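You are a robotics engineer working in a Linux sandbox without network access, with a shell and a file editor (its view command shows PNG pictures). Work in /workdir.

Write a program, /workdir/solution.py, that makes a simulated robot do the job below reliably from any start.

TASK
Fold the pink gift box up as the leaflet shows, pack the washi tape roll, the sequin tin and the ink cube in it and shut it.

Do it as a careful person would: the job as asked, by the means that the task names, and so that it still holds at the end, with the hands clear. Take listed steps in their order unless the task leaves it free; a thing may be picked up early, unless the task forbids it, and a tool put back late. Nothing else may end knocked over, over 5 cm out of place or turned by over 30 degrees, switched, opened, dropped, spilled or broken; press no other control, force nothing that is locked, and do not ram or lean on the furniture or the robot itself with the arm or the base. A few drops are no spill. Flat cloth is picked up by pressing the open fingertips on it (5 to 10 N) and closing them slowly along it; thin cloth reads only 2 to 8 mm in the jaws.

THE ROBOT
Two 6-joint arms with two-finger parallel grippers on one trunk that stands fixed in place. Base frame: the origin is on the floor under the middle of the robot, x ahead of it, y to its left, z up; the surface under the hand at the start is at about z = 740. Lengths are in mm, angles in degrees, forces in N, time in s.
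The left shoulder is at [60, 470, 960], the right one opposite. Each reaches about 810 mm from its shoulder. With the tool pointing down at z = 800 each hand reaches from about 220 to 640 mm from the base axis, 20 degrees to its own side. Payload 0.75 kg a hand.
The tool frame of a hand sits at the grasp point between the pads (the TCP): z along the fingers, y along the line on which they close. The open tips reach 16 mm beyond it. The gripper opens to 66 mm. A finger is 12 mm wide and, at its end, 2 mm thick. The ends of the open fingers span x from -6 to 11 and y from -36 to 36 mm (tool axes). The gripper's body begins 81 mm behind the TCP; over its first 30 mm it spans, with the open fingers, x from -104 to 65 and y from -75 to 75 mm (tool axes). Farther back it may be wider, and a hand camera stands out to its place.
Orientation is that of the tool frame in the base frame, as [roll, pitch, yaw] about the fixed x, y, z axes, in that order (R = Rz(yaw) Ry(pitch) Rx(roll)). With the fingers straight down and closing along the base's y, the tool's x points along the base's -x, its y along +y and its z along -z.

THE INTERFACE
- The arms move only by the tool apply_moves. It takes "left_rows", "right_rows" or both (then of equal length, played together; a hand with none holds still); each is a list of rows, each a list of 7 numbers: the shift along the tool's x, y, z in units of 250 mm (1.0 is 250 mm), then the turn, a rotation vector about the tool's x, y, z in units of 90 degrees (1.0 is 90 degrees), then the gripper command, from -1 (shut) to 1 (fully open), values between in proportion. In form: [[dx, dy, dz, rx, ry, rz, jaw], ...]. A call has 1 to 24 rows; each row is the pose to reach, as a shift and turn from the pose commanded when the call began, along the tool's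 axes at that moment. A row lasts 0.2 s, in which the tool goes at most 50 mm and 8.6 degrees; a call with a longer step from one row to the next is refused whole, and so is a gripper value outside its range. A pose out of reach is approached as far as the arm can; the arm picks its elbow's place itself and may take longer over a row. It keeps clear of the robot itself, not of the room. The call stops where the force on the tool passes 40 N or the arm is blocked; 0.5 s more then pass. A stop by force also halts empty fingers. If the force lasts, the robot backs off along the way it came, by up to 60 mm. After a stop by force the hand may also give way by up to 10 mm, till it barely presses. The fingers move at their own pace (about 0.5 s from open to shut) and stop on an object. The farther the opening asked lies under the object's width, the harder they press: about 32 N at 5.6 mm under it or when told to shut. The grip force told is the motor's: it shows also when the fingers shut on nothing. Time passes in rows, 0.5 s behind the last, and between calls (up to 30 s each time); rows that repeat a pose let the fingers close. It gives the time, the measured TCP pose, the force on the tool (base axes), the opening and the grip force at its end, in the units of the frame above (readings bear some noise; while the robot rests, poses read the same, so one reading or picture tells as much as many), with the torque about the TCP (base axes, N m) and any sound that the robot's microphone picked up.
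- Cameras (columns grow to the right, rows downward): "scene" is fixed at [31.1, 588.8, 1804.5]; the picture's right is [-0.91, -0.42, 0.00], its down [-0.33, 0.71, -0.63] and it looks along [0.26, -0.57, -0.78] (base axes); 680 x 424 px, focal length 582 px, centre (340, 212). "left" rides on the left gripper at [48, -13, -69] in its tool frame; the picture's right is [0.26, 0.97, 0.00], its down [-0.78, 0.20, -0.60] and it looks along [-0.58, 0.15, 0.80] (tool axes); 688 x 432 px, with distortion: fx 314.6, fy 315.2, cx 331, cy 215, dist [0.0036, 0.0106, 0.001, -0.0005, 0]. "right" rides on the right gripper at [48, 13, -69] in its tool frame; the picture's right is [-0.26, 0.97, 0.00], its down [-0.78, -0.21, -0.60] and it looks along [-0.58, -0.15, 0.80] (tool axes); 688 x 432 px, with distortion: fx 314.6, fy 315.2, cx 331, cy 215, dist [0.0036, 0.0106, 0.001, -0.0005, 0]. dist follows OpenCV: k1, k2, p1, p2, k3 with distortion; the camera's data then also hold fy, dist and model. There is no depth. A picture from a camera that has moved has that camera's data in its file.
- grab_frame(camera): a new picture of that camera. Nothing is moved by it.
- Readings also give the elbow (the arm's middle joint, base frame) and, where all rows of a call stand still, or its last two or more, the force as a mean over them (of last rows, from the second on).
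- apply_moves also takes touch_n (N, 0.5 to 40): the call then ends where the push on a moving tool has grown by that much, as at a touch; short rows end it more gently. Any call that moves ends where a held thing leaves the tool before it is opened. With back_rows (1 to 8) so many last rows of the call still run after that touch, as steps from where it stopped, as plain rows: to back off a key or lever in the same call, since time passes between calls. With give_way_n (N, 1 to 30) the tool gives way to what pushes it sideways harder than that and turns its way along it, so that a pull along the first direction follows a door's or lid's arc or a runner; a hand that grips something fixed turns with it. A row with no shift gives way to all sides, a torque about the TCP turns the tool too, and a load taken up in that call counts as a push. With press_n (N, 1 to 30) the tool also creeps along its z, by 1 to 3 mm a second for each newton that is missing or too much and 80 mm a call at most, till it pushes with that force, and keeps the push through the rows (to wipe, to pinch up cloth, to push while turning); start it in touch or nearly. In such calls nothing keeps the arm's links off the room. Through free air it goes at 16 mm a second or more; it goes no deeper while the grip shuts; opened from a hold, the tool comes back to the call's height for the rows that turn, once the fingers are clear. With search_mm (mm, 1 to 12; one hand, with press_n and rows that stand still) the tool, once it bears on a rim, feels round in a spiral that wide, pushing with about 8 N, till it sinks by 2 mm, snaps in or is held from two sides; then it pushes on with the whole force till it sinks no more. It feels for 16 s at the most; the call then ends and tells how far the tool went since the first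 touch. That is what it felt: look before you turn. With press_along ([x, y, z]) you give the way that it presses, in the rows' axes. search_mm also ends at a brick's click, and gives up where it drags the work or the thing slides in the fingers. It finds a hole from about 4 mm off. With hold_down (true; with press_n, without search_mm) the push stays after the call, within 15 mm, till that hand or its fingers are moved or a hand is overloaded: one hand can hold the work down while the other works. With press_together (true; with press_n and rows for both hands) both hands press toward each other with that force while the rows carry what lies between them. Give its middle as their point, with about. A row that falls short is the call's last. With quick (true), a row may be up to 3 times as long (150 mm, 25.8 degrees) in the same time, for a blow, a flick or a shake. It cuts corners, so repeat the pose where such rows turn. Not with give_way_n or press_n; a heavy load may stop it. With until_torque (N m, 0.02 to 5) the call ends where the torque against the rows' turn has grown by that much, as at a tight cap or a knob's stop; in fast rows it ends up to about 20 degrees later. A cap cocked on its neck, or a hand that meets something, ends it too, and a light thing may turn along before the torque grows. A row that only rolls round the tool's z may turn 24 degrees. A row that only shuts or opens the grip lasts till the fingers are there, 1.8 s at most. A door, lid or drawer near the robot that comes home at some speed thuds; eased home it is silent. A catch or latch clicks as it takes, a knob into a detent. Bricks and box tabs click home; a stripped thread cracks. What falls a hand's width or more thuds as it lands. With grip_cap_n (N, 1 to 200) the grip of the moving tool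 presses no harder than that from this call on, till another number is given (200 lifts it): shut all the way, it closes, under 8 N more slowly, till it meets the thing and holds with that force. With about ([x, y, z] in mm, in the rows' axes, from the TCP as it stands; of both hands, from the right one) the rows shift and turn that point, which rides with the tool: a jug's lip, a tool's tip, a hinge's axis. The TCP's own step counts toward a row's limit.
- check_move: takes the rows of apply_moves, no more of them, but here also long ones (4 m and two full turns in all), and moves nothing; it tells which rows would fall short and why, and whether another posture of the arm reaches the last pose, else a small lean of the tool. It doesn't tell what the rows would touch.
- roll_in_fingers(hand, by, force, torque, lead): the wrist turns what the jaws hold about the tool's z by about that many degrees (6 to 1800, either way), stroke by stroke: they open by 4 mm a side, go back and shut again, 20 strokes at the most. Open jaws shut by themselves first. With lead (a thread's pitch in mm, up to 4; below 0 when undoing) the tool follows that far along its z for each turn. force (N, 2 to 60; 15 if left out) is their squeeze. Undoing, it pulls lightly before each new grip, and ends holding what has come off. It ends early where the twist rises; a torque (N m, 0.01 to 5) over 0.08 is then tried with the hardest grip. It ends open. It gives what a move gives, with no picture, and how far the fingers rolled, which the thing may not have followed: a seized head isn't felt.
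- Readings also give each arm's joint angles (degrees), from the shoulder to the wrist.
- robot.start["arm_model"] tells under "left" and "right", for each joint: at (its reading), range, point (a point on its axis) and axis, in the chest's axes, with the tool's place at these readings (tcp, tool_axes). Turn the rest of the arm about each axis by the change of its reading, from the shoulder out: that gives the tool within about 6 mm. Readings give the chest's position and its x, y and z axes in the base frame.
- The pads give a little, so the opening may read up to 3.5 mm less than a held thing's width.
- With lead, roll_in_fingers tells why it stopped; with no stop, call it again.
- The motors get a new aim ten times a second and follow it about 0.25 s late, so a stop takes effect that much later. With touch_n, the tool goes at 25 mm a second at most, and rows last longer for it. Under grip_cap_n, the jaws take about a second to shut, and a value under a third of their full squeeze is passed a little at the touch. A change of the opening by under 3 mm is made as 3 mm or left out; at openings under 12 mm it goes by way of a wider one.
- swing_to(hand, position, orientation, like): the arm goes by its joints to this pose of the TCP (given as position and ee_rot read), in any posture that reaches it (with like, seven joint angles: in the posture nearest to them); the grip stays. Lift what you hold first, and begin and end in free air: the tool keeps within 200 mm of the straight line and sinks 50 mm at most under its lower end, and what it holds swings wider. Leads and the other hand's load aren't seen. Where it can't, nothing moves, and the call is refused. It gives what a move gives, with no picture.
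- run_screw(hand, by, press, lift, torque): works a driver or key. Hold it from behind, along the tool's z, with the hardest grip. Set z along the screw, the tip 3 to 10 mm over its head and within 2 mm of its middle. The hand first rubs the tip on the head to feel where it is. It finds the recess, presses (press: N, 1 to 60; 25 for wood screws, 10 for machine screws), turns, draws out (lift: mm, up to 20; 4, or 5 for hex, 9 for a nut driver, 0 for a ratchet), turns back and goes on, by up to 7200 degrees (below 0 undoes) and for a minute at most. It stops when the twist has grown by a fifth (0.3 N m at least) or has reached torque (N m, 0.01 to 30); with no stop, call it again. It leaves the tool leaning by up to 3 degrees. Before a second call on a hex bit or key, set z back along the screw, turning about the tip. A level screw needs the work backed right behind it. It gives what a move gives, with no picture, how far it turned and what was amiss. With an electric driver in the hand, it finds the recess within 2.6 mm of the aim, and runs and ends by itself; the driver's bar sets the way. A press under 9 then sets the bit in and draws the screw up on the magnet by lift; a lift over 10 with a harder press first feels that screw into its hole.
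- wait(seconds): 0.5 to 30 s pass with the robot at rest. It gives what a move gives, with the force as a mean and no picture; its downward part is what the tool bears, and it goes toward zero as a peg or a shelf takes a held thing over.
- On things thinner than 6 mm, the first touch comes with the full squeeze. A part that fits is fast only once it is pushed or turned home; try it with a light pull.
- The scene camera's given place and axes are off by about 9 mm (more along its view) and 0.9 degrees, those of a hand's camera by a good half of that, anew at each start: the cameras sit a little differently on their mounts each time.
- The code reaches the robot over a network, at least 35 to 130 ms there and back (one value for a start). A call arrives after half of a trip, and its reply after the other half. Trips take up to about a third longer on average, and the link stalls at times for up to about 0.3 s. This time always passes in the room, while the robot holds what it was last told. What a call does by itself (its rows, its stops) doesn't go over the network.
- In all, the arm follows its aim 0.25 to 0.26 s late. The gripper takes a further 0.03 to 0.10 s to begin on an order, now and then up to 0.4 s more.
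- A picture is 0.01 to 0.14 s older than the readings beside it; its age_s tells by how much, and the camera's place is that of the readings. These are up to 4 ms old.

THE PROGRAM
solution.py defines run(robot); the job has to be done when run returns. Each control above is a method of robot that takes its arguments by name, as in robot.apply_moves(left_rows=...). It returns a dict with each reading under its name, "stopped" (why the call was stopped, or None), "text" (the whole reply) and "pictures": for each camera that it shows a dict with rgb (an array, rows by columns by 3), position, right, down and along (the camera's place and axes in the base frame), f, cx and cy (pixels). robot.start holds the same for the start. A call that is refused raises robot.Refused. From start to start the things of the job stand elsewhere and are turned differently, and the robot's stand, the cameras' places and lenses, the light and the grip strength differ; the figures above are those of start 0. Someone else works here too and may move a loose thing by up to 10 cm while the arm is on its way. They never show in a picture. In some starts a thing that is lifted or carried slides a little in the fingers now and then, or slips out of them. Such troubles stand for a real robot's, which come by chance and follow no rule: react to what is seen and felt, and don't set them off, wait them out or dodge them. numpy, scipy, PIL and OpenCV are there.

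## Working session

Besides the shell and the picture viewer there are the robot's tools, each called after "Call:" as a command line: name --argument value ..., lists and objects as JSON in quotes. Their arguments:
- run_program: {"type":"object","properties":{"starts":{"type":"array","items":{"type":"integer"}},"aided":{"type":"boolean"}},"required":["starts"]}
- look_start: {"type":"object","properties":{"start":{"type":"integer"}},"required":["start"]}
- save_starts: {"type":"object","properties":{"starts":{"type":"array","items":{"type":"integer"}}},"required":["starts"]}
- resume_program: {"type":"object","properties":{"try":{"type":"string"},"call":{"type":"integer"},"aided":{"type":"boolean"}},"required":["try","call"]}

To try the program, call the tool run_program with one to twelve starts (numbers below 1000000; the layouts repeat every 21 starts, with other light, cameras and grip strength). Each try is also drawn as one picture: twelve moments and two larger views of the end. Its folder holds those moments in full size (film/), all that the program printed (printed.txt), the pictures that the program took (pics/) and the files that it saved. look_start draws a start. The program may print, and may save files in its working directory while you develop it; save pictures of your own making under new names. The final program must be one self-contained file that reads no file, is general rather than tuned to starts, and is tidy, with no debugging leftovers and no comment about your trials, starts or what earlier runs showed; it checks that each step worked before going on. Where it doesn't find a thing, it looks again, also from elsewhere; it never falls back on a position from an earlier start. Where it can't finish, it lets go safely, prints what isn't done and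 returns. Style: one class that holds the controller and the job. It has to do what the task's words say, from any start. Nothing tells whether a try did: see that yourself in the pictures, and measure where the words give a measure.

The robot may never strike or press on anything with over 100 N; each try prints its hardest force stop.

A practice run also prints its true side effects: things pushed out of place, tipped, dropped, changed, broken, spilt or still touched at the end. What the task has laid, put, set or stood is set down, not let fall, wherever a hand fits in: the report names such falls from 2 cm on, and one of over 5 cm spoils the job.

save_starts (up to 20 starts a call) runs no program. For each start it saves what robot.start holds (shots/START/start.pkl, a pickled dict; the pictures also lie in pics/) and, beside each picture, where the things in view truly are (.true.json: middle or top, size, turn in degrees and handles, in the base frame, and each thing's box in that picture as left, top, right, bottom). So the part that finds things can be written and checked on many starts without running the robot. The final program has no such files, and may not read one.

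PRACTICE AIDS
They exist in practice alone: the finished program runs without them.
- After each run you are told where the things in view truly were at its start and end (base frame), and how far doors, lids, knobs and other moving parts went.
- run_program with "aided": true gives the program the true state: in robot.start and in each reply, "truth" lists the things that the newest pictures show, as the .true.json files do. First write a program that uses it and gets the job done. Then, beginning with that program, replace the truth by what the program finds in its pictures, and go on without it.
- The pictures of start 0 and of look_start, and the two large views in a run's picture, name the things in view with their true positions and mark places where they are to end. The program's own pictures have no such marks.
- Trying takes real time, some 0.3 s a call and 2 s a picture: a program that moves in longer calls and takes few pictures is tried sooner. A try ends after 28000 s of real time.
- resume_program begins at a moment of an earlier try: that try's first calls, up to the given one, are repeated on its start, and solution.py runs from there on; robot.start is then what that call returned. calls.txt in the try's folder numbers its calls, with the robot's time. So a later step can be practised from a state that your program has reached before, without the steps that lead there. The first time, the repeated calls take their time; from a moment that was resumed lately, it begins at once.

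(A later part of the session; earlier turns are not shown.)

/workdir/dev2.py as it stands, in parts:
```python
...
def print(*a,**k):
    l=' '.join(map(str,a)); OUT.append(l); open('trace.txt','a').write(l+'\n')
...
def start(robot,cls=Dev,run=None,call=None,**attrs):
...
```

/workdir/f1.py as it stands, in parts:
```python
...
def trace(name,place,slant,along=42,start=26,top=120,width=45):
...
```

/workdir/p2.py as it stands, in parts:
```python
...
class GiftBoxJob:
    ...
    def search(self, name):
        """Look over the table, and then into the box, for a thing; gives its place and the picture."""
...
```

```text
truly, parts that move: pink gift box right side turns from 90 (shut) to 0 (open) degrees: 0 at the start, 0 to 157.3 on the way, 91.3 at the end; pink gift box right back ear turns from 90 (shut) to 0 (open) degrees: 0 at the start, -67.2 to 159.4 on the way, 92.2 at the end; pink gift box back wall turns from 90 (shut) to 0 (open) degrees: -0 at the start, -0.9 to 90.7 on the way, 37.5 at the end; pink gift box right front ear turns from 90 (shut) to 0 (open) degrees: -0 at the start, -59.2 to 159 on the way, 89.6 at the end; pink gift box front wall turns from 90 (shut) to 0 (open) degrees: -0 at the start, -1.2 to 90.7 on the way, 89.4 at the end; pink gift box wall top turns from 90 (shut) to 0 (open) degrees: -0 at the start, -0 to 98.2 on the way, 86.5 at the end; pink gift box right lid wing turns from 90 (shut) to 0 (open) degrees: 0 at the start, 0 to 161.8 on the way, 95.5 at the end; pink gift box inner wall turns from 90 (shut) to 0 (open) degrees: 0 at the start, 0 to 109.5 on the way, 92.6 at the end
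real 2174s cpu 77s ['Trying to pack the washi tape roll: the washi tape roll was not found.', '#675 t1262 pack the washi tape roll (from 654): [395  25 -11]  LID4(8)']

start 7: the program ran to its end; ended at 1482 s after 828 calls; force stops 6, the hardest at 45 N; side effects: none; picture: runs/080_start7/film.png
truly, at the start (base frame, mm): pink gift box middle [470.0, 31.0, 741.0], turned 162.0 degrees; washi tape roll middle [372.0, -304.0, 750.0], turned -100.0 degrees; pink gift box inside top [470.0, 29.0, 743.0], turned 162.0 degrees; sequin tin middle [507.0, -318.0, 750.0], turned -42.0 degrees; ink cube middle [581.0, -301.0, 750.0], turned -112.0 degrees; ball nut middle [379.0, -505.0, 752.0], turned -90.0 degrees; price board middle [459.0, -537.0, 777.0], turned -90.0 degrees; pink gift box lid flap middle [387.0, -224.0, 741.0], turned to 0.0 degrees (shut 90.0, open 0.0); pink gift box right side middle [371.0, 63.0, 741.0], turned to 0.0 degrees (shut 90.0, open 0.0); pink gift box right back ear middle [342.0, -26.0, 741.0], turned to 0.0 degrees (shut 90.0, open 0.0); pink gift box right front ear middle [402.0, 155.0, 741.0], turned to -0.0 degrees (shut 90.0, open 0.0); header sign middle [539.0, -537.0, 779.0], turned -90.0 degrees; ball nut middle [379.0, -569.0, 752.0], turned -90.0 degrees; pink gift box back wall middle [441.0, -59.0, 741.0], turned to -0.0 degrees (shut 90.0, open 0.0); stand post middle [624.0, -502.0, 835.0], turned -90.0 degrees; pink gift box front wall middle [500.0, 120.0, 741.0], turned to -0.0 degrees (shut 90.0, open 0.0)
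truly, at the end (base frame, mm): pink gift box middle [416.0, 42.0, 742.0], turned -174.0 degrees; washi tape roll middle [372.0, -304.0, 750.0], turned -100.0 degrees; pink gift box inside top [417.0, 40.0, 743.0], turned -174.0 degrees; sequin tin middle [507.0, -318.0, 750.0], turned -42.0 degrees; ink cube middle [581.0, -301.0, 750.0], turned -112.0 degrees; pink gift box inner wall middle [407.0, 132.0, 795.0], turned to 83.4 degrees (shut 90.0, open 0.0); pink gift box wall top middle [406.0, 146.0, 777.0], turned to 6.5 degrees (shut 90.0, open 0.0); pink gift box right back ear middle [368.0, -30.0, 763.0], turned to 92.9 degrees (shut 90.0, open 0.0); pink gift box front wall middle [408.0, 129.0, 758.0], turned to 46.4 degrees (shut 90.0, open 0.0); pink gift box left front ear middle [462.0, 115.0, 763.0], turned to 90.4 degrees (shut 90.0, open 0.0); pink gift box right front ear middle [358.0, 104.0, 763.0], turned to 90.8 degrees (shut 90.0, open 0.0); pink gift box back wall middle [426.0, -52.0, 742.0], turned to -0.0 degrees (shut 90.0, open 0.0); pink gift box right lid wing middle [341.0, -153.0, 742.0], turned to 0.4 degrees (shut 90.0, open 0.0); pink gift box right side middle [336.0, 34.0, 764.0], turned to 92.0 degrees (shut 90.0, open 0.0); pink gift box lid middle [434.0, -141.0, 742.0], turned to 0.0 degrees (shut 90.0, open 0.0); pink gift box left back ear middle [478.0, -19.0, 763.0], turned to 94.6 degrees (shut 90.0, open 0.0)
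truly, parts that move: pink gift box lid flap turns from 90 (shut) to 0 (open) degrees: 0 at the start, 0 to 0.5 on the way, 0.3 at the end; pink gift box right side turns from 90 (shut) to 0 (open) degrees: 0 at the start, 0 to 158.9 on the way, 92 at the end; pink gift box right back ear turns from 90 (shut) to 0 (open) degrees: 0 at the start, -72.6 to 160.9 on the way, 92.9 at the end; pink gift box right front ear turns from 90 (shut) to 0 (open) degrees: -0 at the start, -67.3 to 162.5 on the way, 90.8 at the end; pink gift box back wall turns from 90 (shut) to 0 (open) degrees: -0 at the start, -0.3 to 5.8 on the way, -0 at the end; pink gift box front wall turns from 90 (shut) to 0 (open) degrees: -0 at the start, -0.9 to 90.6 on the way, 46.4 at the end; pink gift box lid turns from 90 (shut) to 0 (open) degrees: 0 at the start, -0.6 to 0.8 on the way, 0 at the end; pink gift box right lid wing turns from 90 (shut) to 0 (open) degrees: 0 at the start, 0 to 0.6 on the way, 0.4 at the end
real 2307s cpu 95s ['Trying to roll the front wall over: stopped in row 2 (left hand): the force on the tool passed its limit at 45', '#828 t1482 roll the front wall over (from 804): [416  40   6]  FW48(46) RIM9(6) IN80(83)']

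start 8: the program ran to its end; ended at 1096 s after 663 calls; force stops 1, the hardest at 40 N; side effects: none; picture: runs/080_start8/film.png
truly, at the start (base frame, mm): pink gift box middle [443.0, 19.0, 741.0], turned -167.0 degrees; washi tape roll middle [314.0, -280.0, 750.0], turned -108.0 degrees; pink gift box inside top [443.0, 18.0, 743.0], turned -167.0 degrees; sequin tin middle [443.0, -335.0, 750.0], turned -52.0 degrees; ink cube middle [506.0, -331.0, 750.0], turned -88.0 degrees; pink gift box right side middle [341.0, -4.0, 741.0], turned to 0.0 degrees (shut 90.0, open 0.0); pink gift box right front ear middle [319.0, 90.0, 741.0], turned to -0.0 degrees (shut 90.0, open 0.0); pink gift box front wall middle [421.0, 111.0, 741.0], turned to -0.0 degrees (shut 90.0, open 0.0); pink gift box right back ear middle [363.0, -96.0, 741.0], turned to 0.0 degrees (shut 90.0, open 0.0); pink gift box wall top middle [415.0, 136.0, 741.0], turned to -0.0 degrees (shut 90.0, open 0.0); pink gift box inner wall middle [410.0, 161.0, 741.0], turned to 0.0 degrees (shut 90.0, open 0.0); pink gift box back wall middle [464.0, -73.0, 741.0], turned to -0.0 degrees (shut 90.0, open 0.0); ball nut middle [329.0, -455.0, 752.0], turned -90.0 degrees; price board middle [409.0, -487.0, 777.0], turned -90.0 degrees; pink gift box left side middle [544.0, 43.0, 741.0], turned to 0.0 degrees (shut 90.0, open 0.0); pink gift box left front ear middle [522.0, 137.0, 741.0], turned to -0.0 degrees (shut 90.0, open 0.0)
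truly, at the end (base frame, mm): pink gift box middle [402.0, 53.0, 742.0], turned -174.0 degrees; washi tape roll middle [314.0, -280.0, 750.0], turned -108.0 degrees; pink gift box inside top [402.0, 52.0, 743.0], turned -174.0 degrees; sequin tin middle [443.0, -335.0, 750.0], turned -52.0 degrees; ink cube middle [506.0, -331.0, 750.0], turned -88.0 degrees; pink gift box inner wall middle [394.0, 132.0, 788.0], turned to 80.9 degrees (shut 90.0, open 0.0); pink gift box wall top middle [392.0, 153.0, 780.0], turned to 34.4 degrees (shut 90.0, open 0.0); pink gift box right back ear middle [353.0, -19.0, 763.0], turned to 91.9 degrees (shut 90.0, open 0.0); pink gift box front wall middle [393.0, 139.0, 759.0], turned to 50.4 degrees (shut 90.0, open 0.0); pink gift box left front ear middle [447.0, 126.0, 763.0], turned to 89.6 degrees (shut 90.0, open 0.0); pink gift box right front ear middle [343.0, 116.0, 763.0], turned to 89.6 degrees (shut 90.0, open 0.0); pink gift box right lid wing middle [327.0, -141.0, 742.0], turned to 0.5 degrees (shut 90.0, open 0.0); pink gift box back wall middle [411.0, -40.0, 742.0], turned to 0.0 degrees (shut 90.0, open 0.0); pink gift box lid middle [420.0, -129.0, 742.0], turned to -0.0 degrees (shut 90.0, open 0.0); pink gift box right side middle [322.0, 45.0, 764.0], turned to 92.0 degrees (shut 90.0, open 0.0); pink gift box left back ear middle [464.0, -8.0, 763.0], turned to 91.9 degrees (shut 90.0, open 0.0)
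truly, parts that move: pink gift box right side turns from 90 (shut) to 0 (open) degrees: 0 at the start, 0 to 158.2 on the way, 92 at the end; pink gift box right front ear turns from 90 (shut) to 0 (open) degrees: -0 at the start, -64.1 to 158.1 on the way, 89.6 at the end; pink gift box front wall turns from 90 (shut) to 0 (open) degrees: -0 at the start, -0.3 to 90.7 on the way, 50.4 at the end; pink gift box right back ear turns from 90 (shut) to 0 (open) degrees: 0 at the start, -70.5 to 162.5 on the way, 91.9 at the end; pink gift box wall top turns from 90 (shut) to 0 (open) degrees: -0 at the start, -0.5 to 60.7 on the way, 34.4 at the end; pink gift box inner wall turns from 90 (shut) to 0 (open) degrees: 0 at the start, -0.1 to 140.4 on the way, 80.9 at the end; pink gift box back wall turns from 90 (shut) to 0 (open) degrees: -0 at the start, -0.2 to 1.4 on the way, 0 at the end; pink gift box left side turns from 90 (shut) to 0 (open) degrees: 0 at the start, 0 to 159 on the way, 92 at the end
real 1910s cpu 73s ['#616 t1037 roll the front wall over (from 566): [396  54   6]  FW50(50) RIM38(34) IN78(81)', '#663 t1096 roll the front wall over (from 616): [397  55   6]  FW50(50) RIM39(34) IN77(81)']

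start 12: the program ran to its end; ended at 1080 s after 605 calls; force stops 6, the hardest at 48 N; side effects: none; picture: runs/080_start12/film.png
truly, at the start (base frame, mm): pink gift box middle [430.0, 27.0, 741.0], turned -179.0 degrees; washi tape roll middle [292.0, -289.0, 750.0], turned -80.0 degrees; pink gift box inside top [430.0, 25.0, 743.0], turned -179.0 degrees; sequin tin middle [466.0, -363.0, 750.0], turned -86.0 degrees; ink cube middle [534.0, -363.0, 750.0], turned -116.0 degrees; stand post middle [574.0, -452.0, 835.0], turned -90.0 degrees; header sign middle [489.0, -487.0, 779.0], turned -90.0 degrees; price board middle [409.0, -487.0, 777.0], turned -90.0 degrees; pink gift box right side middle [326.0, 25.0, 741.0], turned to 0.0 degrees (shut 90.0, open 0.0); pink gift box right back ear middle [328.0, -68.0, 741.0], turned to 0.0 degrees (shut 90.0, open 0.0); pink gift box lid flap middle [435.0, -241.0, 741.0], turned to 0.0 degrees (shut 90.0, open 0.0); parts holder middle [492.0, -487.0, 752.0], turned -90.0 degrees; stand post middle [574.0, -522.0, 835.0], turned -90.0 degrees; pink gift box right front ear middle [324.0, 122.0, 741.0], turned to -0.0 degrees (shut 90.0, open 0.0); pink gift box back wall middle [431.0, -67.0, 741.0], turned to -0.0 degrees (shut 90.0, open 0.0); pink gift box right lid wing middle [339.0, -161.0, 741.0], turned to 0.0 degrees (shut 90.0, open 0.0)
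truly, at the end (base frame, mm): pink gift box middle [405.0, 35.0, 741.0], turned -176.0 degrees; washi tape roll middle [292.0, -289.0, 750.0], turned -80.0 degrees; pink gift box inside top [405.0, 33.0, 743.0], turned -176.0 degrees; sequin tin middle [466.0, -363.0, 750.0], turned -86.0 degrees; ink cube middle [534.0, -363.0, 750.0], turned -116.0 degrees; pink gift box inner wall middle [399.0, 128.0, 795.0], turned to 84.8 degrees (shut 90.0, open 0.0); pink gift box wall top middle [398.0, 141.0, 776.0], turned to 1.5 degrees (shut 90.0, open 0.0); pink gift box right back ear middle [355.0, -36.0, 763.0], turned to 91.8 degrees (shut 90.0, open 0.0); pink gift box front wall middle [399.0, 122.0, 758.0], turned to 44.9 degrees (shut 90.0, open 0.0); pink gift box left front ear middle [452.0, 107.0, 763.0], turned to 89.2 degrees (shut 90.0, open 0.0); pink gift box right lid wing middle [325.0, -157.0, 751.0], turned to 0.6 degrees (shut 90.0, open 0.0); pink gift box right front ear middle [348.0, 100.0, 763.0], turned to 89.3 degrees (shut 90.0, open 0.0); pink gift box back wall middle [412.0, -59.0, 744.0], turned to 5.3 degrees (shut 90.0, open 0.0); pink gift box lid middle [419.0, -147.0, 751.0], turned to -0.6 degrees (shut 90.0, open 0.0); pink gift box right side middle [325.0, 29.0, 764.0], turned to 92.0 degrees (shut 90.0, open 0.0); pink gift box left back ear middle [465.0, -27.0, 763.0], turned to 93.4 degrees (shut 90.0, open 0.0)
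truly, parts that move: pink gift box right side turns from 90 (shut) to 0 (open) degrees: 0 at the start, 0 to 158.1 on the way, 92 at the end; pink gift box right back ear turns from 90 (shut) to 0 (open) degrees: 0 at the start, -69.7 to 158.9 on the way, 91.8 at the end; pink gift box lid flap turns from 90 (shut) to 0 (open) degrees: 0 at the start, 0 to 0.3 on the way, 0.3 at the end; pink gift box right front ear turns from 90 (shut) to 0 (open) degrees: -0 at the start, -61.8 to 162.1 on the way, 89.3 at the end; pink gift box back wall turns from 90 (shut) to 0 (open) degrees: -0 at the start, -0.1 to 22.9 on the way, 5.3 at the end; pink gift box right lid wing turns from 90 (shut) to 0 (open) degrees: 0 at the start, 0 to 0.9 on the way, 0.6 at the end; pink gift box lid turns from 90 (shut) to 0 (open) degrees: 0 at the start, -0.6 to 0.5 on the way, -0.6 at the end; pink gift box front wall turns from 90 (shut) to 0 (open) degrees: -0 at the start, -0.4 to 90.6 on the way, 44.9 at the end
real 1907s cpu 69s ['Trying to roll the front wall over: stopped in row 2 (left hand): the force on the tool passed its limit at 44', '#605 t1080 roll the front wall over (from 579): [410  38   4]  FW45(45) RIM9(2) IN77(85)']

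start 13: the program ran to its end; ended at 950 s after 574 calls; force stops 1, the hardest at 44 N; side effects: none; picture: runs/080_start13/film.png
truly, at the start (base frame, mm): pink gift box middle [448.0, 29.0, 741.0], turned 174.0 degrees; washi tape roll middle [319.0, -336.0, 750.0], turned -54.0 degrees; pink gift box inside top [448.0, 27.0, 743.0], turned 174.0 degrees; sequin tin middle [412.0, -323.0, 750.0], turned -83.0 degrees; ink cube middle [514.0, -377.0, 750.0], turned -109.0 degrees; pink gift box right side middle [344.0, 39.0, 741.0], turned to 0.0 degrees (shut 90.0, open 0.0); price board middle [409.0, -487.0, 777.0], turned -90.0 degrees; pink gift box right back ear middle [335.0, -54.0, 741.0], turned to 0.0 degrees (shut 90.0, open 0.0); ball nut middle [329.0, -455.0, 752.0], turned -90.0 degrees; header sign middle [489.0, -487.0, 779.0], turned -90.0 degrees; pink gift box right front ear middle [354.0, 135.0, 741.0], turned to -0.0 degrees (shut 90.0, open 0.0); pink gift box back wall middle [438.0, -65.0, 741.0], turned to -0.0 degrees (shut 90.0, open 0.0); ball nut middle [329.0, -519.0, 752.0], turned -90.0 degrees; pink gift box front wall middle [458.0, 122.0, 741.0], turned to -0.0 degrees (shut 90.0, open 0.0); stand post middle [574.0, -452.0, 835.0], turned -90.0 degrees; pink gift box right lid wing middle [335.0, -147.0, 741.0], turned to 0.0 degrees (shut 90.0, open 0.0)
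truly, at the end (base frame, mm): pink gift box middle [395.0, 45.0, 741.0], turned -174.0 degrees; washi tape roll middle [319.0, -336.0, 750.0], turned -54.0 degrees; pink gift box inside top [395.0, 43.0, 743.0], turned -174.0 degrees; sequin tin middle [412.0, -323.0, 750.0], turned -83.0 degrees; ink cube middle [514.0, -377.0, 750.0], turned -109.0 degrees; pink gift box inner wall middle [387.0, 123.0, 789.0], turned to 78.6 degrees (shut 90.0, open 0.0); pink gift box wall top middle [385.0, 144.0, 780.0], turned to 34.5 degrees (shut 90.0, open 0.0); pink gift box front wall middle [386.0, 130.0, 759.0], turned to 51.1 degrees (shut 90.0, open 0.0); pink gift box right back ear middle [346.0, -27.0, 763.0], turned to 93.3 degrees (shut 90.0, open 0.0); pink gift box left front ear middle [440.0, 118.0, 763.0], turned to 90.1 degrees (shut 90.0, open 0.0); pink gift box right front ear middle [336.0, 107.0, 763.0], turned to 90.3 degrees (shut 90.0, open 0.0); pink gift box right lid wing middle [319.0, -150.0, 742.0], turned to 0.4 degrees (shut 90.0, open 0.0); pink gift box back wall middle [404.0, -49.0, 742.0], turned to 0.2 degrees (shut 90.0, open 0.0); pink gift box lid middle [413.0, -138.0, 742.0], turned to -0.3 degrees (shut 90.0, open 0.0); pink gift box right side middle [314.0, 37.0, 764.0], turned to 91.7 degrees (shut 90.0, open 0.0); pink gift box left back ear middle [456.0, -16.0, 763.0], turned to 93.0 degrees (shut 90.0, open 0.0)
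truly, parts that move: pink gift box right side turns from 90 (shut) to 0 (open) degrees: 0 at the start, 0 to 157.9 on the way, 91.7 at the end; pink gift box right back ear turns from 90 (shut) to 0 (open) degrees: 0 at the start, -69.2 to 159.3 on the way, 93.3 at the end; pink gift box right front ear turns from 90 (shut) to 0 (open) degrees: -0 at the start, -60.2 to 160 on the way, 90.3 at the end; pink gift box back wall turns from 90 (shut) to 0 (open) degrees: -0 at the start, -0.2 to 2.2 on the way, 0.2 at the end; pink gift box front wall turns from 90 (shut) to 0 (open) degrees: -0 at the start, -1.1 to 90.7 on the way, 51.1 at the end; pink gift box right lid wing turns from 90 (shut) to 0 (open) degrees: 0 at the start, 0 to 0.5 on the way, 0.4 at the end; pink gift box lid flap turns from 90 (shut) to 0 (open) degrees: 0 at the start, 0 to 0.4 on the way, 0.4 at the end; pink gift box lid turns from 90 (shut) to 0 (open) degrees: 0 at the start, -0.7 to 0.1 on the way, -0.3 at the end
real 1721s cpu 64s ['#522 t885 roll the front wall over (from 478): [400  44   5]  FW52(50) RIM37(34) IN74(79)', '#574 t950 roll the front wall over (from 522): [399  44   5]  FW53(51) RIM37(34) IN74(79)']

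start 15: the program ran to its end; ended at 971 s after 538 calls; force stops 3, the hardest at 50 N; side effects: none; picture: runs/080_start15/film.png
truly, at the start (base frame, mm): pink gift box middle [462.0, 56.0, 741.0], turned -180.0 degrees; washi tape roll middle [394.0, -350.0, 750.0], turned -88.0 degrees; pink gift box inside top [462.0, 54.0, 743.0], turned -180.0 degrees; sequin tin middle [530.0, -359.0, 750.0], turned -53.0 degrees; ink cube middle [456.0, -278.0, 750.0], turned -109.0 degrees; pink gift box right back ear middle [358.0, -38.0, 741.0], turned to 0.0 degrees (shut 90.0, open 0.0); pink gift box right side middle [358.0, 55.0, 741.0], turned to 0.0 degrees (shut 90.0, open 0.0); price board middle [459.0, -487.0, 777.0], turned -90.0 degrees; pink gift box back wall middle [462.0, -39.0, 741.0], turned to -0.0 degrees (shut 90.0, open 0.0); pink gift box right lid wing middle [368.0, -131.0, 741.0], turned to 0.0 degrees (shut 90.0, open 0.0); ball nut middle [379.0, -455.0, 752.0], turned -90.0 degrees; pink gift box right front ear middle [358.0, 152.0, 741.0], turned to -0.0 degrees (shut 90.0, open 0.0); ball nut middle [379.0, -519.0, 752.0], turned -90.0 degrees; header sign middle [539.0, -487.0, 779.0], turned -90.0 degrees; pink gift box lid middle [462.0, -128.0, 741.0], turned to 0.0 degrees (shut 90.0, open 0.0); pink gift box front wall middle [462.0, 150.0, 741.0], turned to -0.0 degrees (shut 90.0, open 0.0)
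truly, at the end (base frame, mm): pink gift box middle [404.0, 41.0, 741.0], turned -173.0 degrees; washi tape roll middle [394.0, -350.0, 750.0], turned -88.0 degrees; pink gift box inside top [404.0, 39.0, 743.0], turned -173.0 degrees; sequin tin middle [530.0, -359.0, 750.0], turned -53.0 degrees; ink cube middle [456.0, -278.0, 750.0], turned -109.0 degrees; pink gift box inner wall middle [394.0, 130.0, 796.0], turned to 83.0 degrees (shut 90.0, open 0.0); pink gift box wall top middle [392.0, 144.0, 778.0], turned to 4.6 degrees (shut 90.0, open 0.0); pink gift box right back ear middle [356.0, -32.0, 763.0], turned to 92.5 degrees (shut 90.0, open 0.0); pink gift box front wall middle [394.0, 127.0, 758.0], turned to 48.0 degrees (shut 90.0, open 0.0); pink gift box left front ear middle [448.0, 113.0, 763.0], turned to 93.2 degrees (shut 90.0, open 0.0); pink gift box right front ear middle [344.0, 101.0, 763.0], turned to 93.8 degrees (shut 90.0, open 0.0); pink gift box right lid wing middle [332.0, -155.0, 747.0], turned to 0.4 degrees (shut 90.0, open 0.0); pink gift box back wall middle [415.0, -53.0, 743.0], turned to 3.1 degrees (shut 90.0, open 0.0); pink gift box right side middle [324.0, 31.0, 764.0], turned to 91.6 degrees (shut 90.0, open 0.0); pink gift box lid middle [425.0, -141.0, 747.0], turned to -0.7 degrees (shut 90.0, open 0.0); pink gift box left back ear middle [467.0, -19.0, 763.0], turned to 92.9 degrees (shut 90.0, open 0.0)
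truly, parts that move: pink gift box right back ear turns from 90 (shut) to 0 (open) degrees: 0 at the start, -72.6 to 158.2 on the way, 92.5 at the end; pink gift box right side turns from 90 (shut) to 0 (open) degrees: 0 at the start, 0 to 158.9 on the way, 91.6 at the end; pink gift box back wall turns from 90 (shut) to 0 (open) degrees: -0 at the start, -0.1 to 21.1 on the way, 3.1 at the end; pink gift box right lid wing turns from 90 (shut) to 0 (open) degrees: 0 at the start, 0 to 0.4 on the way, 0.4 at the end; pink gift box right front ear turns from 90 (shut) to 0 (open) degrees: -0 at the start, -65.8 to 161.6 on the way, 93.8 at the end; pink gift box lid turns from 90 (shut) to 0 (open) degrees: 0 at the start, -0.7 to 2.7 on the way, -0.7 at the end; pink gift box front wall turns from 90 (shut) to 0 (open) degrees: -0 at the start, -0.9 to 90.6 on the way, 48 at the end; pink gift box lid flap turns from 90 (shut) to 0 (open) degrees: 0 at the start, 0 to 0.6 on the way, 0.6 at the end
real 1687s cpu 64s ['Trying to roll the front wall over: stopped in row 2 (left hand): the force on the tool passed its limit at 50', '#538 t971 roll the front wall over (from 514): [411  39   6]  FW49(48) RIM7(5) IN80(83)']

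start 16: the program ran to its end; ended at 1694 s after 950 calls; force stops 2, the hardest at 40 N; side effects: none; picture: runs/080_start16/film.png
truly, at the start (base frame, mm): pink gift box middle [406.0, 41.0, 741.0], turned -179.0 degrees; washi tape roll middle [349.0, -305.0, 750.0], turned -110.0 degrees; pink gift box inside top [406.0, 39.0, 743.0], turned -179.0 degrees; sequin tin middle [474.0, -301.0, 750.0], turned -55.0 degrees; ink cube middle [422.0, -376.0, 750.0], turned -82.0 degrees; pink gift box right side middle [302.0, 39.0, 741.0], turned to 0.0 degrees (shut 90.0, open 0.0); pink gift box right back ear middle [303.0, -54.0, 741.0], turned to 0.0 degrees (shut 90.0, open 0.0); pink gift box back wall middle [407.0, -53.0, 741.0], turned to -0.0 degrees (shut 90.0, open 0.0); pink gift box right front ear middle [301.0, 136.0, 741.0], turned to -0.0 degrees (shut 90.0, open 0.0); pink gift box right lid wing middle [315.0, -147.0, 741.0], turned to 0.0 degrees (shut 90.0, open 0.0); pink gift box front wall middle [405.0, 135.0, 741.0], turned to -0.0 degrees (shut 90.0, open 0.0); pink gift box lid middle [409.0, -142.0, 741.0], turned to 0.0 degrees (shut 90.0, open 0.0); pink gift box wall top middle [404.0, 161.0, 741.0], turned to -0.0 degrees (shut 90.0, open 0.0); pink gift box lid flap middle [410.0, -227.0, 741.0], turned to 0.0 degrees (shut 90.0, open 0.0); price board middle [409.0, -487.0, 777.0], turned -90.0 degrees; pink gift box inner wall middle [404.0, 186.0, 741.0], turned to 0.0 degrees (shut 90.0, open 0.0)
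truly, at the end (base frame, mm): pink gift box middle [396.0, 37.0, 741.0], turned 169.0 degrees; ball nut middle [329.0, -455.0, 752.0], turned -90.0 degrees; pink gift box wall top middle [409.0, 105.0, 787.0], turned to 86.1 degrees (shut 90.0, open 0.0); pink gift box lid flap middle [407.0, 96.0, 779.0], turned to 89.7 degrees (shut 90.0, open 0.0); price board middle [409.0, -487.0, 777.0], turned -90.0 degrees; pink gift box front wall middle [409.0, 108.0, 764.0], turned to 89.4 degrees (shut 90.0, open 0.0); pink gift box inner wall middle [408.0, 101.0, 765.0], turned to 93.0 degrees (shut 90.0, open 0.0); header sign middle [489.0, -487.0, 779.0], turned -90.0 degrees; pink gift box right lid wing middle [321.0, 48.0, 775.0], turned to 95.4 degrees (shut 90.0, open 0.0); ball nut middle [329.0, -519.0, 752.0], turned -90.0 degrees; pink gift box right side middle [317.0, 52.0, 764.0], turned to 91.5 degrees (shut 90.0, open 0.0); pink gift box lid middle [395.0, 30.0, 792.0], turned to 88.6 degrees (shut 90.0, open 0.0); stand post middle [574.0, -452.0, 835.0], turned -90.0 degrees; parts holder middle [492.0, -487.0, 752.0], turned -90.0 degrees; pink gift box back wall middle [383.0, -34.0, 764.0], turned to 86.8 degrees (shut 90.0, open 0.0); pink gift box left lid wing middle [470.0, 20.0, 775.0], turned to 95.4 degrees (shut 90.0, open 0.0)
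truly, parts that move: pink gift box right side turns from 90 (shut) to 0 (open) degrees: 0 at the start, 0 to 159.1 on the way, 91.5 at the end; pink gift box right back ear turns from 90 (shut) to 0 (open) degrees: 0 at the start, -73.3 to 161.8 on the way, 92.3 at the end; pink gift box back wall turns from 90 (shut) to 0 (open) degrees: -0 at the start, -0.7 to 90.6 on the way, 86.8 at the end; pink gift box right front ear turns from 90 (shut) to 0 (open) degrees: -0 at the start, -67 to 167.5 on the way, 89.6 at the end; pink gift box right lid wing turns from 90 (shut) to 0 (open) degrees: 0 at the start, 0 to 161.9 on the way, 95.4 at the end; pink gift box front wall turns from 90 (shut) to 0 (open) degrees: -0 at the start, -0.3 to 91.3 on the way, 89.4 at the end; pink gift box lid turns from 90 (shut) to 0 (open) degrees: 0 at the start, -0.5 to 89 on the way, 88.6 at the end; pink gift box wall top turns from 90 (shut) to 0 (open) degrees: -0 at the start, -0.3 to 97.8 on the way, 86.1 at the end
real 2810s cpu 103s ['#948 t1686 shut the lid (from 884): [396  39 -11]  BW84(87) LID94(89) FLAP50(90)', 'The box is folded, packed and shut.']

start 17: the program ran to its end; ended at 1031 s after 607 calls; force stops 4, the hardest at 41 N; side effects: none; picture: runs/080_start17/film.png
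truly, at the start (base frame, mm): pink gift box middle [395.0, 48.0, 741.0], turned 166.0 degrees; washi tape roll middle [338.0, -304.0, 750.0], turned -98.0 degrees; pink gift box inside top [395.0, 46.0, 743.0], turned 166.0 degrees; sequin tin middle [417.0, -310.0, 750.0], turned -56.0 degrees; ink cube middle [501.0, -283.0, 750.0], turned -69.0 degrees; ball nut middle [329.0, -455.0, 752.0], turned -90.0 degrees; price board middle [409.0, -487.0, 777.0], turned -90.0 degrees; pink gift box right back ear middle [272.0, -18.0, 741.0], turned to 0.0 degrees (shut 90.0, open 0.0); pink gift box right side middle [294.0, 73.0, 741.0], turned to 0.0 degrees (shut 90.0, open 0.0); ball nut middle [329.0, -519.0, 752.0], turned -90.0 degrees; header sign middle [489.0, -487.0, 779.0], turned -90.0 degrees; pink gift box back wall middle [372.0, -44.0, 741.0], turned to -0.0 degrees (shut 90.0, open 0.0); pink gift box lid flap middle [330.0, -212.0, 741.0], turned to 0.0 degrees (shut 90.0, open 0.0); stand post middle [574.0, -452.0, 835.0], turned -90.0 degrees; pink gift box right lid wing middle [259.0, -110.0, 741.0], turned to 0.0 degrees (shut 90.0, open 0.0); pink gift box right front ear middle [318.0, 167.0, 741.0], turned to -0.0 degrees (shut 90.0, open 0.0)
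truly, at the end (base frame, mm): pink gift box middle [400.0, 49.0, 741.0], turned -173.0 degrees; washi tape roll middle [338.0, -304.0, 750.0], turned -98.0 degrees; pink gift box inside top [400.0, 47.0, 743.0], turned -173.0 degrees; sequin tin middle [417.0, -310.0, 750.0], turned -56.0 degrees; ink cube middle [501.0, -283.0, 750.0], turned -69.0 degrees; pink gift box inner wall middle [390.0, 128.0, 788.0], turned to 82.0 degrees (shut 90.0, open 0.0); pink gift box wall top middle [388.0, 149.0, 780.0], turned to 33.7 degrees (shut 90.0, open 0.0); pink gift box right back ear middle [352.0, -24.0, 763.0], turned to 91.8 degrees (shut 90.0, open 0.0); pink gift box front wall middle [390.0, 134.0, 759.0], turned to 50.6 degrees (shut 90.0, open 0.0); pink gift box left front ear middle [443.0, 123.0, 763.0], turned to 89.7 degrees (shut 90.0, open 0.0); pink gift box right front ear middle [340.0, 111.0, 763.0], turned to 89.7 degrees (shut 90.0, open 0.0); pink gift box right lid wing middle [328.0, -147.0, 742.0], turned to 0.4 degrees (shut 90.0, open 0.0); pink gift box back wall middle [410.0, -45.0, 742.0], turned to 0.4 degrees (shut 90.0, open 0.0); pink gift box lid middle [421.0, -133.0, 742.0], turned to -0.5 degrees (shut 90.0, open 0.0); pink gift box right side middle [319.0, 40.0, 764.0], turned to 92.0 degrees (shut 90.0, open 0.0); pink gift box left back ear middle [462.0, -11.0, 763.0], turned to 93.4 degrees (shut 90.0, open 0.0)
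truly, parts that move: pink gift box right back ear turns from 90 (shut) to 0 (open) degrees: 0 at the start, -71.6 to 157.7 on the way, 91.8 at the end; pink gift box right side turns from 90 (shut) to 0 (open) degrees: 0 at the start, 0 to 158.6 on the way, 92 at the end; pink gift box back wall turns from 90 (shut) to 0 (open) degrees: -0 at the start, -1.4 to 8.4 on the way, 0.4 at the end; pink gift box lid flap turns from 90 (shut) to 0 (open) degrees: 0 at the start, 0 to 0.4 on the way, 0.3 at the end; pink gift box right lid wing turns from 90 (shut) to 0 (open) degrees: 0 at the start, 0 to 0.4 on the way, 0.4 at the end; pink gift box right front ear turns from 90 (shut) to 0 (open) degrees: -0 at the start, -67.2 to 165.4 on the way, 89.7 at the end; pink gift box lid turns from 90 (shut) to 0 (open) degrees: 0 at the start, -0.7 to 0.1 on the way, -0.5 at the end; pink gift box left lid wing turns from 90 (shut) to 0 (open) degrees: 0 at the start, 0 to 0.5 on the way, 0.5 at the end
real 1770s cpu 68s ['#556 t968 move the box to roll the front wall over (from 540): [405  44   6]  RIM23(16)', '#607 t1031 roll the front wall over (from 556): [401  48   7]  FW50(51) RIM40(34) IN76(82)']

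start 18: the program ran to its end; ended at 1490 s after 838 calls; force stops 2, the hardest at 40 N; side effects: none; picture: runs/080_start18/film.png
truly, at the start (base frame, mm): pink gift box middle [474.0, 12.0, 741.0], turned 169.0 degrees; pink gift box inside top [474.0, 10.0, 743.0], turned 169.0 degrees; sequin tin middle [451.0, -334.0, 750.0], turned -64.0 degrees; ink cube middle [543.0, -317.0, 750.0], turned -80.0 degrees; price board middle [409.0, -487.0, 777.0], turned -90.0 degrees; pink gift box right side middle [372.0, 32.0, 741.0], turned to 0.0 degrees (shut 90.0, open 0.0); pink gift box right back ear middle [354.0, -60.0, 741.0], turned to 0.0 degrees (shut 90.0, open 0.0); ball nut middle [329.0, -455.0, 752.0], turned -90.0 degrees; header sign middle [489.0, -487.0, 779.0], turned -90.0 degrees; stand post middle [574.0, -452.0, 835.0], turned -90.0 degrees; pink gift box lid flap middle [422.0, -251.0, 741.0], turned to 0.0 degrees (shut 90.0, open 0.0); pink gift box back wall middle [456.0, -81.0, 741.0], turned to -0.0 degrees (shut 90.0, open 0.0); pink gift box right front ear middle [391.0, 127.0, 741.0], turned to -0.0 degrees (shut 90.0, open 0.0); pink gift box right lid wing middle [346.0, -153.0, 741.0], turned to 0.0 degrees (shut 90.0, open 0.0); ball nut middle [329.0, -519.0, 752.0], turned -90.0 degrees; parts holder middle [492.0, -487.0, 752.0], turned -90.0 degrees
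truly, at the end (base frame, mm): pink gift box middle [426.0, 46.0, 741.0], turned -177.0 degrees; washi tape roll middle [300.0, -287.0, 750.0], turned -91.0 degrees; pink gift box inside top [426.0, 45.0, 743.0], turned -177.0 degrees; sequin tin middle [451.0, -334.0, 750.0], turned -64.0 degrees; ink cube middle [543.0, -317.0, 750.0], turned -80.0 degrees; pink gift box inner wall middle [422.0, 126.0, 788.0], turned to 81.0 degrees (shut 90.0, open 0.0); pink gift box wall top middle [421.0, 147.0, 780.0], turned to 34.5 degrees (shut 90.0, open 0.0); pink gift box right back ear middle [372.0, -23.0, 765.0], turned to 93.4 degrees (shut 90.0, open 0.0); pink gift box front wall middle [422.0, 132.0, 759.0], turned to 50.0 degrees (shut 90.0, open 0.0); pink gift box left front ear middle [475.0, 117.0, 763.0], turned to 89.5 degrees (shut 90.0, open 0.0); pink gift box right front ear middle [369.0, 112.0, 765.0], turned to 88.9 degrees (shut 90.0, open 0.0); pink gift box back wall middle [431.0, -48.0, 742.0], turned to 0.1 degrees (shut 90.0, open 0.0); pink gift box right lid wing middle [341.0, -144.0, 742.0], turned to 0.5 degrees (shut 90.0, open 0.0); pink gift box lid middle [435.0, -137.0, 742.0], turned to -0.1 degrees (shut 90.0, open 0.0); pink gift box right side middle [344.0, 42.0, 764.0], turned to 87.8 degrees (shut 90.0, open 0.0); pink gift box left back ear middle [485.0, -18.0, 763.0], turned to 92.9 degrees (shut 90.0, open 0.0)
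truly, parts that move: pink gift box right side turns from 90 (shut) to 0 (open) degrees: 0 at the start, 0 to 150.7 on the way, 87.8 at the end; pink gift box right back ear turns from 90 (shut) to 0 (open) degrees: 0 at the start, -47.9 to 158.4 on the way, 93.4 at the end; pink gift box lid flap turns from 90 (shut) to 0 (open) degrees: 0 at the start, 0 to 0.5 on the way, 0.4 at the end; pink gift box back wall turns from 90 (shut) to 0 (open) degrees: -0 at the start, -0.1 to 3.5 on the way, 0.1 at the end; pink gift box right front ear turns from 90 (shut) to 0 (open) degrees: -0 at the start, -44.1 to 158.1 on the way, 88.9 at the end; pink gift box right lid wing turns from 90 (shut) to 0 (open) degrees: 0 at the start, 0 to 0.8 on the way, 0.5 at the end; pink gift box lid turns from 90 (shut) to 0 (open) degrees: 0 at the start, -0.5 to 1.2 on the way, -0.1 at the end; pink gift box front wall turns from 90 (shut) to 0 (open) degrees: -0 at the start, -1 to 90.8 on the way, 50 at the end
real 2338s cpu 89s ['#788 t1425 push the near side upright (from 762): [435  49   2]  RIM40(34) IN76(81) nS86(86)', '#838 t1490 roll the front wall over (from 788): [432  47   3]  FW49(50) RIM40(34) IN76(81)']

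start 19: the program ran to its end; ended at 1195 s after 672 calls; force stops 6, the hardest at 47 N; side effects: none; picture: runs/080_start19/film.png
truly, at the start (base frame, mm): pink gift box middle [443.0, 65.0, 741.0], turned -164.0 degrees; washi tape roll middle [380.0, -332.0, 750.0], turned -78.0 degrees; pink gift box inside top [443.0, 63.0, 743.0], turned -164.0 degrees; sequin tin middle [470.0, -347.0, 750.0], turned -62.0 degrees; ink cube middle [538.0, -350.0, 750.0], turned -100.0 degrees; stand post middle [574.0, -452.0, 835.0], turned -90.0 degrees; price board middle [409.0, -487.0, 777.0], turned -90.0 degrees; header sign middle [489.0, -487.0, 779.0], turned -90.0 degrees; stand post middle [574.0, -522.0, 835.0], turned -90.0 degrees; pink gift box right side middle [343.0, 36.0, 741.0], turned to 0.0 degrees (shut 90.0, open 0.0); ball nut middle [329.0, -455.0, 752.0], turned -90.0 degrees; parts holder middle [492.0, -487.0, 752.0], turned -90.0 degrees; pink gift box right back ear middle [369.0, -54.0, 741.0], turned to 0.0 degrees (shut 90.0, open 0.0); pink gift box right front ear middle [316.0, 129.0, 741.0], turned to -0.0 degrees (shut 90.0, open 0.0); ball nut middle [329.0, -519.0, 752.0], turned -90.0 degrees; pink gift box back wall middle [469.0, -26.0, 741.0], turned to -0.0 degrees (shut 90.0, open 0.0)
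truly, at the end (base frame, mm): pink gift box middle [408.0, 38.0, 742.0], turned -175.0 degrees; washi tape roll middle [380.0, -332.0, 750.0], turned -78.0 degrees; pink gift box inside top [408.0, 36.0, 743.0], turned -175.0 degrees; sequin tin middle [470.0, -347.0, 750.0], turned -62.0 degrees; ink cube middle [538.0, -350.0, 750.0], turned -100.0 degrees; pink gift box inner wall middle [398.0, 138.0, 796.0], turned to 73.9 degrees (shut 90.0, open 0.0); pink gift box wall top middle [398.0, 145.0, 774.0], turned to 1.5 degrees (shut 90.0, open 0.0); pink gift box right back ear middle [358.0, -32.0, 763.0], turned to 98.2 degrees (shut 90.0, open 0.0); pink gift box front wall middle [399.0, 126.0, 756.0], turned to 41.4 degrees (shut 90.0, open 0.0); pink gift box left front ear middle [453.0, 110.0, 763.0], turned to 90.4 degrees (shut 90.0, open 0.0); pink gift box right front ear middle [349.0, 101.0, 763.0], turned to 90.5 degrees (shut 90.0, open 0.0); pink gift box back wall middle [416.0, -56.0, 741.0], turned to -0.0 degrees (shut 90.0, open 0.0); pink gift box right lid wing middle [331.0, -156.0, 742.0], turned to 0.8 degrees (shut 90.0, open 0.0); pink gift box right side middle [327.0, 30.0, 764.0], turned to 92.0 degrees (shut 90.0, open 0.0); pink gift box lid middle [424.0, -145.0, 741.0], turned to 0.0 degrees (shut 90.0, open 0.0); pink gift box left back ear middle [469.0, -24.0, 763.0], turned to 92.7 degrees (shut 90.0, open 0.0)
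truly, parts that move: pink gift box right side turns from 90 (shut) to 0 (open) degrees: 0 at the start, 0 to 159.5 on the way, 92 at the end; pink gift box right back ear turns from 90 (shut) to 0 (open) degrees: 0 at the start, -74.7 to 170.6 on the way, 98.2 at the end; pink gift box right front ear turns from 90 (shut) to 0 (open) degrees: -0 at the start, -68.1 to 172 on the way, 90.5 at the end; pink gift box back wall turns from 90 (shut) to 0 (open) degrees: -0 at the start, -0.2 to 0.8 on the way, -0 at the end; pink gift box right lid wing turns from 90 (shut) to 0 (open) degrees: 0 at the start, 0 to 0.9 on the way, 0.8 at the end; pink gift box front wall turns from 90 (shut) to 0 (open) degrees: -0 at the start, -2.7 to 90.9 on the way, 41.4 at the end; pink gift box lid flap turns from 90 (shut) to 0 (open) degrees: 0 at the start, 0 to 0.4 on the way, 0.4 at the end; pink gift box wall top turns from 90 (shut) to 0 (open) degrees: -0 at the start, -1.5 to 14.5 on the way, 1.5 at the end
real 1969s cpu 77s ['Trying to roll the front wall over: stopped in row 2 (left hand): the force on the tool passed its limit at 46', '#672 t1195 roll the front wall over (from 645): [409  40   5]  FW39(41) RIM52(2) IN23(74)']
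```

```bash
cd /workdir; cat > sm.py <<'EOF'
import sys,glob,re
run=sys.argv[1]
for d in sorted(glob.glob(f'runs/{run}_start*'),key=lambda d:int(re.findall(r'start(\d+)',d)[0])):
    s=re.findall(r'start(\d+)',d)[0]
    if len(sys.argv)>2 and s not in sys.argv[2].split(','): continue
    out=[]
    for l in open(d+'/trace.txt'):
        if l.startswith('Trying'): out.append('!'+re.sub(r'\(the readings.*','',l.split(': ',1)[1].strip()).replace('the force on the tool passed its limit at','F').replace('stopped in ','')[:40])
        elif l.startswith('#') and 'cal' not in l[:12]:
            t=re.search(r't\d+ (.*) \(from',l)[1]
            t='mv' if t.startswith('move') else 'sl' if t.startswith('slide') else ''.join(w[0] if i else w[:3] for i,w in enumerate(t.replace('the ','').split()))
            out.append(t)
    print(s,' '.join(out))
EOF
python sm.py 080
```

```text
1 mv mv lifns lifns !the edge slipped from the fingers. liffs liffs mv !the edge slipped from the fingers. liffs liffs stafsu mv stansu squfs easfsb squns easnsb folnfei folnbei mv folffei folfbei lifiw lifiw pusfsu !row 2 (left hand): F 40 N  rolfwo mv !row 2 (left hand): F 43 N  rolfwo !row 2 (left hand): F 44 N  rolfwo !row 2 (left hand): F 47 N  rolfwo mv
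2 mv lifns lifns mv liffs liffs liffs stafsu mv stansu squfs easfsb easfsb squns easnsb folnfei folnbei mv folffei !row 5 (left hand): F 40 N  folfbei !row 11 (right hand): F 40 N  folfbei mv lifiw pusnsu pusfsu !row 3 (left hand): F 40 N  rolfwo mv rolfwo pusnsu raifw !row 2 (left hand): F 44 N  rolfwo mv !row 1 (left hand): F 44 N  rolfwo mv
4 mv lifns lifns liffs liffs stafsu mv stansu squfs easfsb !row 3 (left hand): F 40 N  squns mv folnfei folnbei mv folffei folfbei lifiw lifiw rolfwo sl raibw sl folnwi folfwi squnw squfw sl folfi sl letgob !the washi tape roll was not found. pacwtr !the washi tape roll was not found. pacwtr !the washi tape roll was not found. pacwtr !the washi tape roll was not found. pacwtr
7 !row 3 (right hand): F 40 N  mv mv !the edge slipped from the fingers. lifns mv !the edge slipped from the fingers. lifns lifns mv lifns liffs liffs mv stafsu mv stansu squfs mv !row 4 (left hand): the arm was blocked ( squfs mv squfs easfsb !row 3 (left hand): F 44 N  easfsb mv squfs easfsb squns easnsb mv folnfei folnbei mv folffei folfbei lifiw pusnsu lifiw pusfsu !row 2 (left hand): F 40 N  rolfwo !row 2 (left hand): F 41 N  rolfwo mv !row 2 (left hand): F 43 N  rolfwo !row 2 (left hand): F 45 N  rolfwo
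8 mv lifns lifns liffs mv liffs stafsu mv stansu squfs !row 3 (left hand): F 40 N  easfsb squfs easfsb squns easnsb folnfei folnbei mv folffei folfbei lifiw lifiw rolfwo rolfwo rolfwo rolfwo
12 mv !the edge slipped from the fingers. lifns lifns lifns liffs liffs stafsu mv stansu squfs !row 3 (left hand): F 40 N  squns mv mv mv !row 3 (left hand): F 40 N  squns mv folnfei folnbei mv folffei folfbei lifiw lifiw !row 5 (right hand): F 48 N  rolfwo !row 2 (left hand): F 48 N  rolfwo !row 2 (left hand): F 44 N  rolfwo !row 2 (left hand): F 44 N  rolfwo
13 mv lifns lifns liffs liffs mv stafsu mv stansu squfs !row 2 (left hand): F 44 N  squns mv folnfei folnbei mv folffei folfbei lifiw lifiw rolfwo rolfwo rolfwo rolfwo
15 mv mv lifns lifns liffs mv liffs mv stafsu mv stansu squfs squns easnsb folnfei folnbei mv folffei folfbei lifiw lifiw !row 3 (left hand): the arm was blocked;  rolfwo !row 2 (left hand): F 47 N  rolfwo !row 2 (left hand): F 46 N  rolfwo mv !row 2 (left hand): F 50 N  rolfwo
16 lifns mv !the edge slipped from the fingers. lifns mv lifns lifns liffs liffs stafsu mv stansu squfs easfsb easfsb squns easnsb easnsb folnfei folnbei mv !row 10 (right hand): F 40 N  folffei mv !row 7 (right hand): F 40 N  folffei mv folffei mv folfbei lifiw pusnsu lifiw rolfwo sl raibw sl folnwi folfwi squnw squfw sl folfi sl letgob pacwtr pacst pacic shul
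17 !row 3 (right hand): F 40 N  mv mv lifns lifns liffs liffs stafsu mv stansu squfs easfsb squns easnsb folnfei folnbei mv folffei folfbei lifiw lifiw pusfsu !row 3 (left hand): F 40 N  rolfwo !row 2 (left hand): F 40 N  rolfwo !row 2 (left hand): F 41 N  rolfwo mv rolfwo
18 mv mv lifns mv lifns liffs mv liffs mv stafsu stafsu mv stansu squfs easfsb !row 3 (left hand): F 40 N  squns mv stansu !row 3 (left hand): F 40 N  squns mv folnfei folnbei mv folffei folfbei lifiw lifiw pusnsu mv rolfwo pusnsu rolfwo pusnsu mv rolfwo pusnsu rolfwo
19 mv !the edge slipped from the fingers. lifns lifns lifns liffs liffs stafsu mv stafsu mv stansu squfs easfsb squns !row 3 (left hand): F 40 N  squns mv !row 4 (left hand): F 41 N  easnsb !row 3 (left hand): F 47 N  easnsb mv folnfei mv folnbei mv folffei folfbei lifiw lifiw pusnsu !row 5 (left hand): the arm was blocked;  rolfwo mv !row 2 (left hand): F 42 N  rolfwo !row 2 (left hand): F 46 N  rolfwo !row 2 (left hand): F 46 N  rolfwo
```

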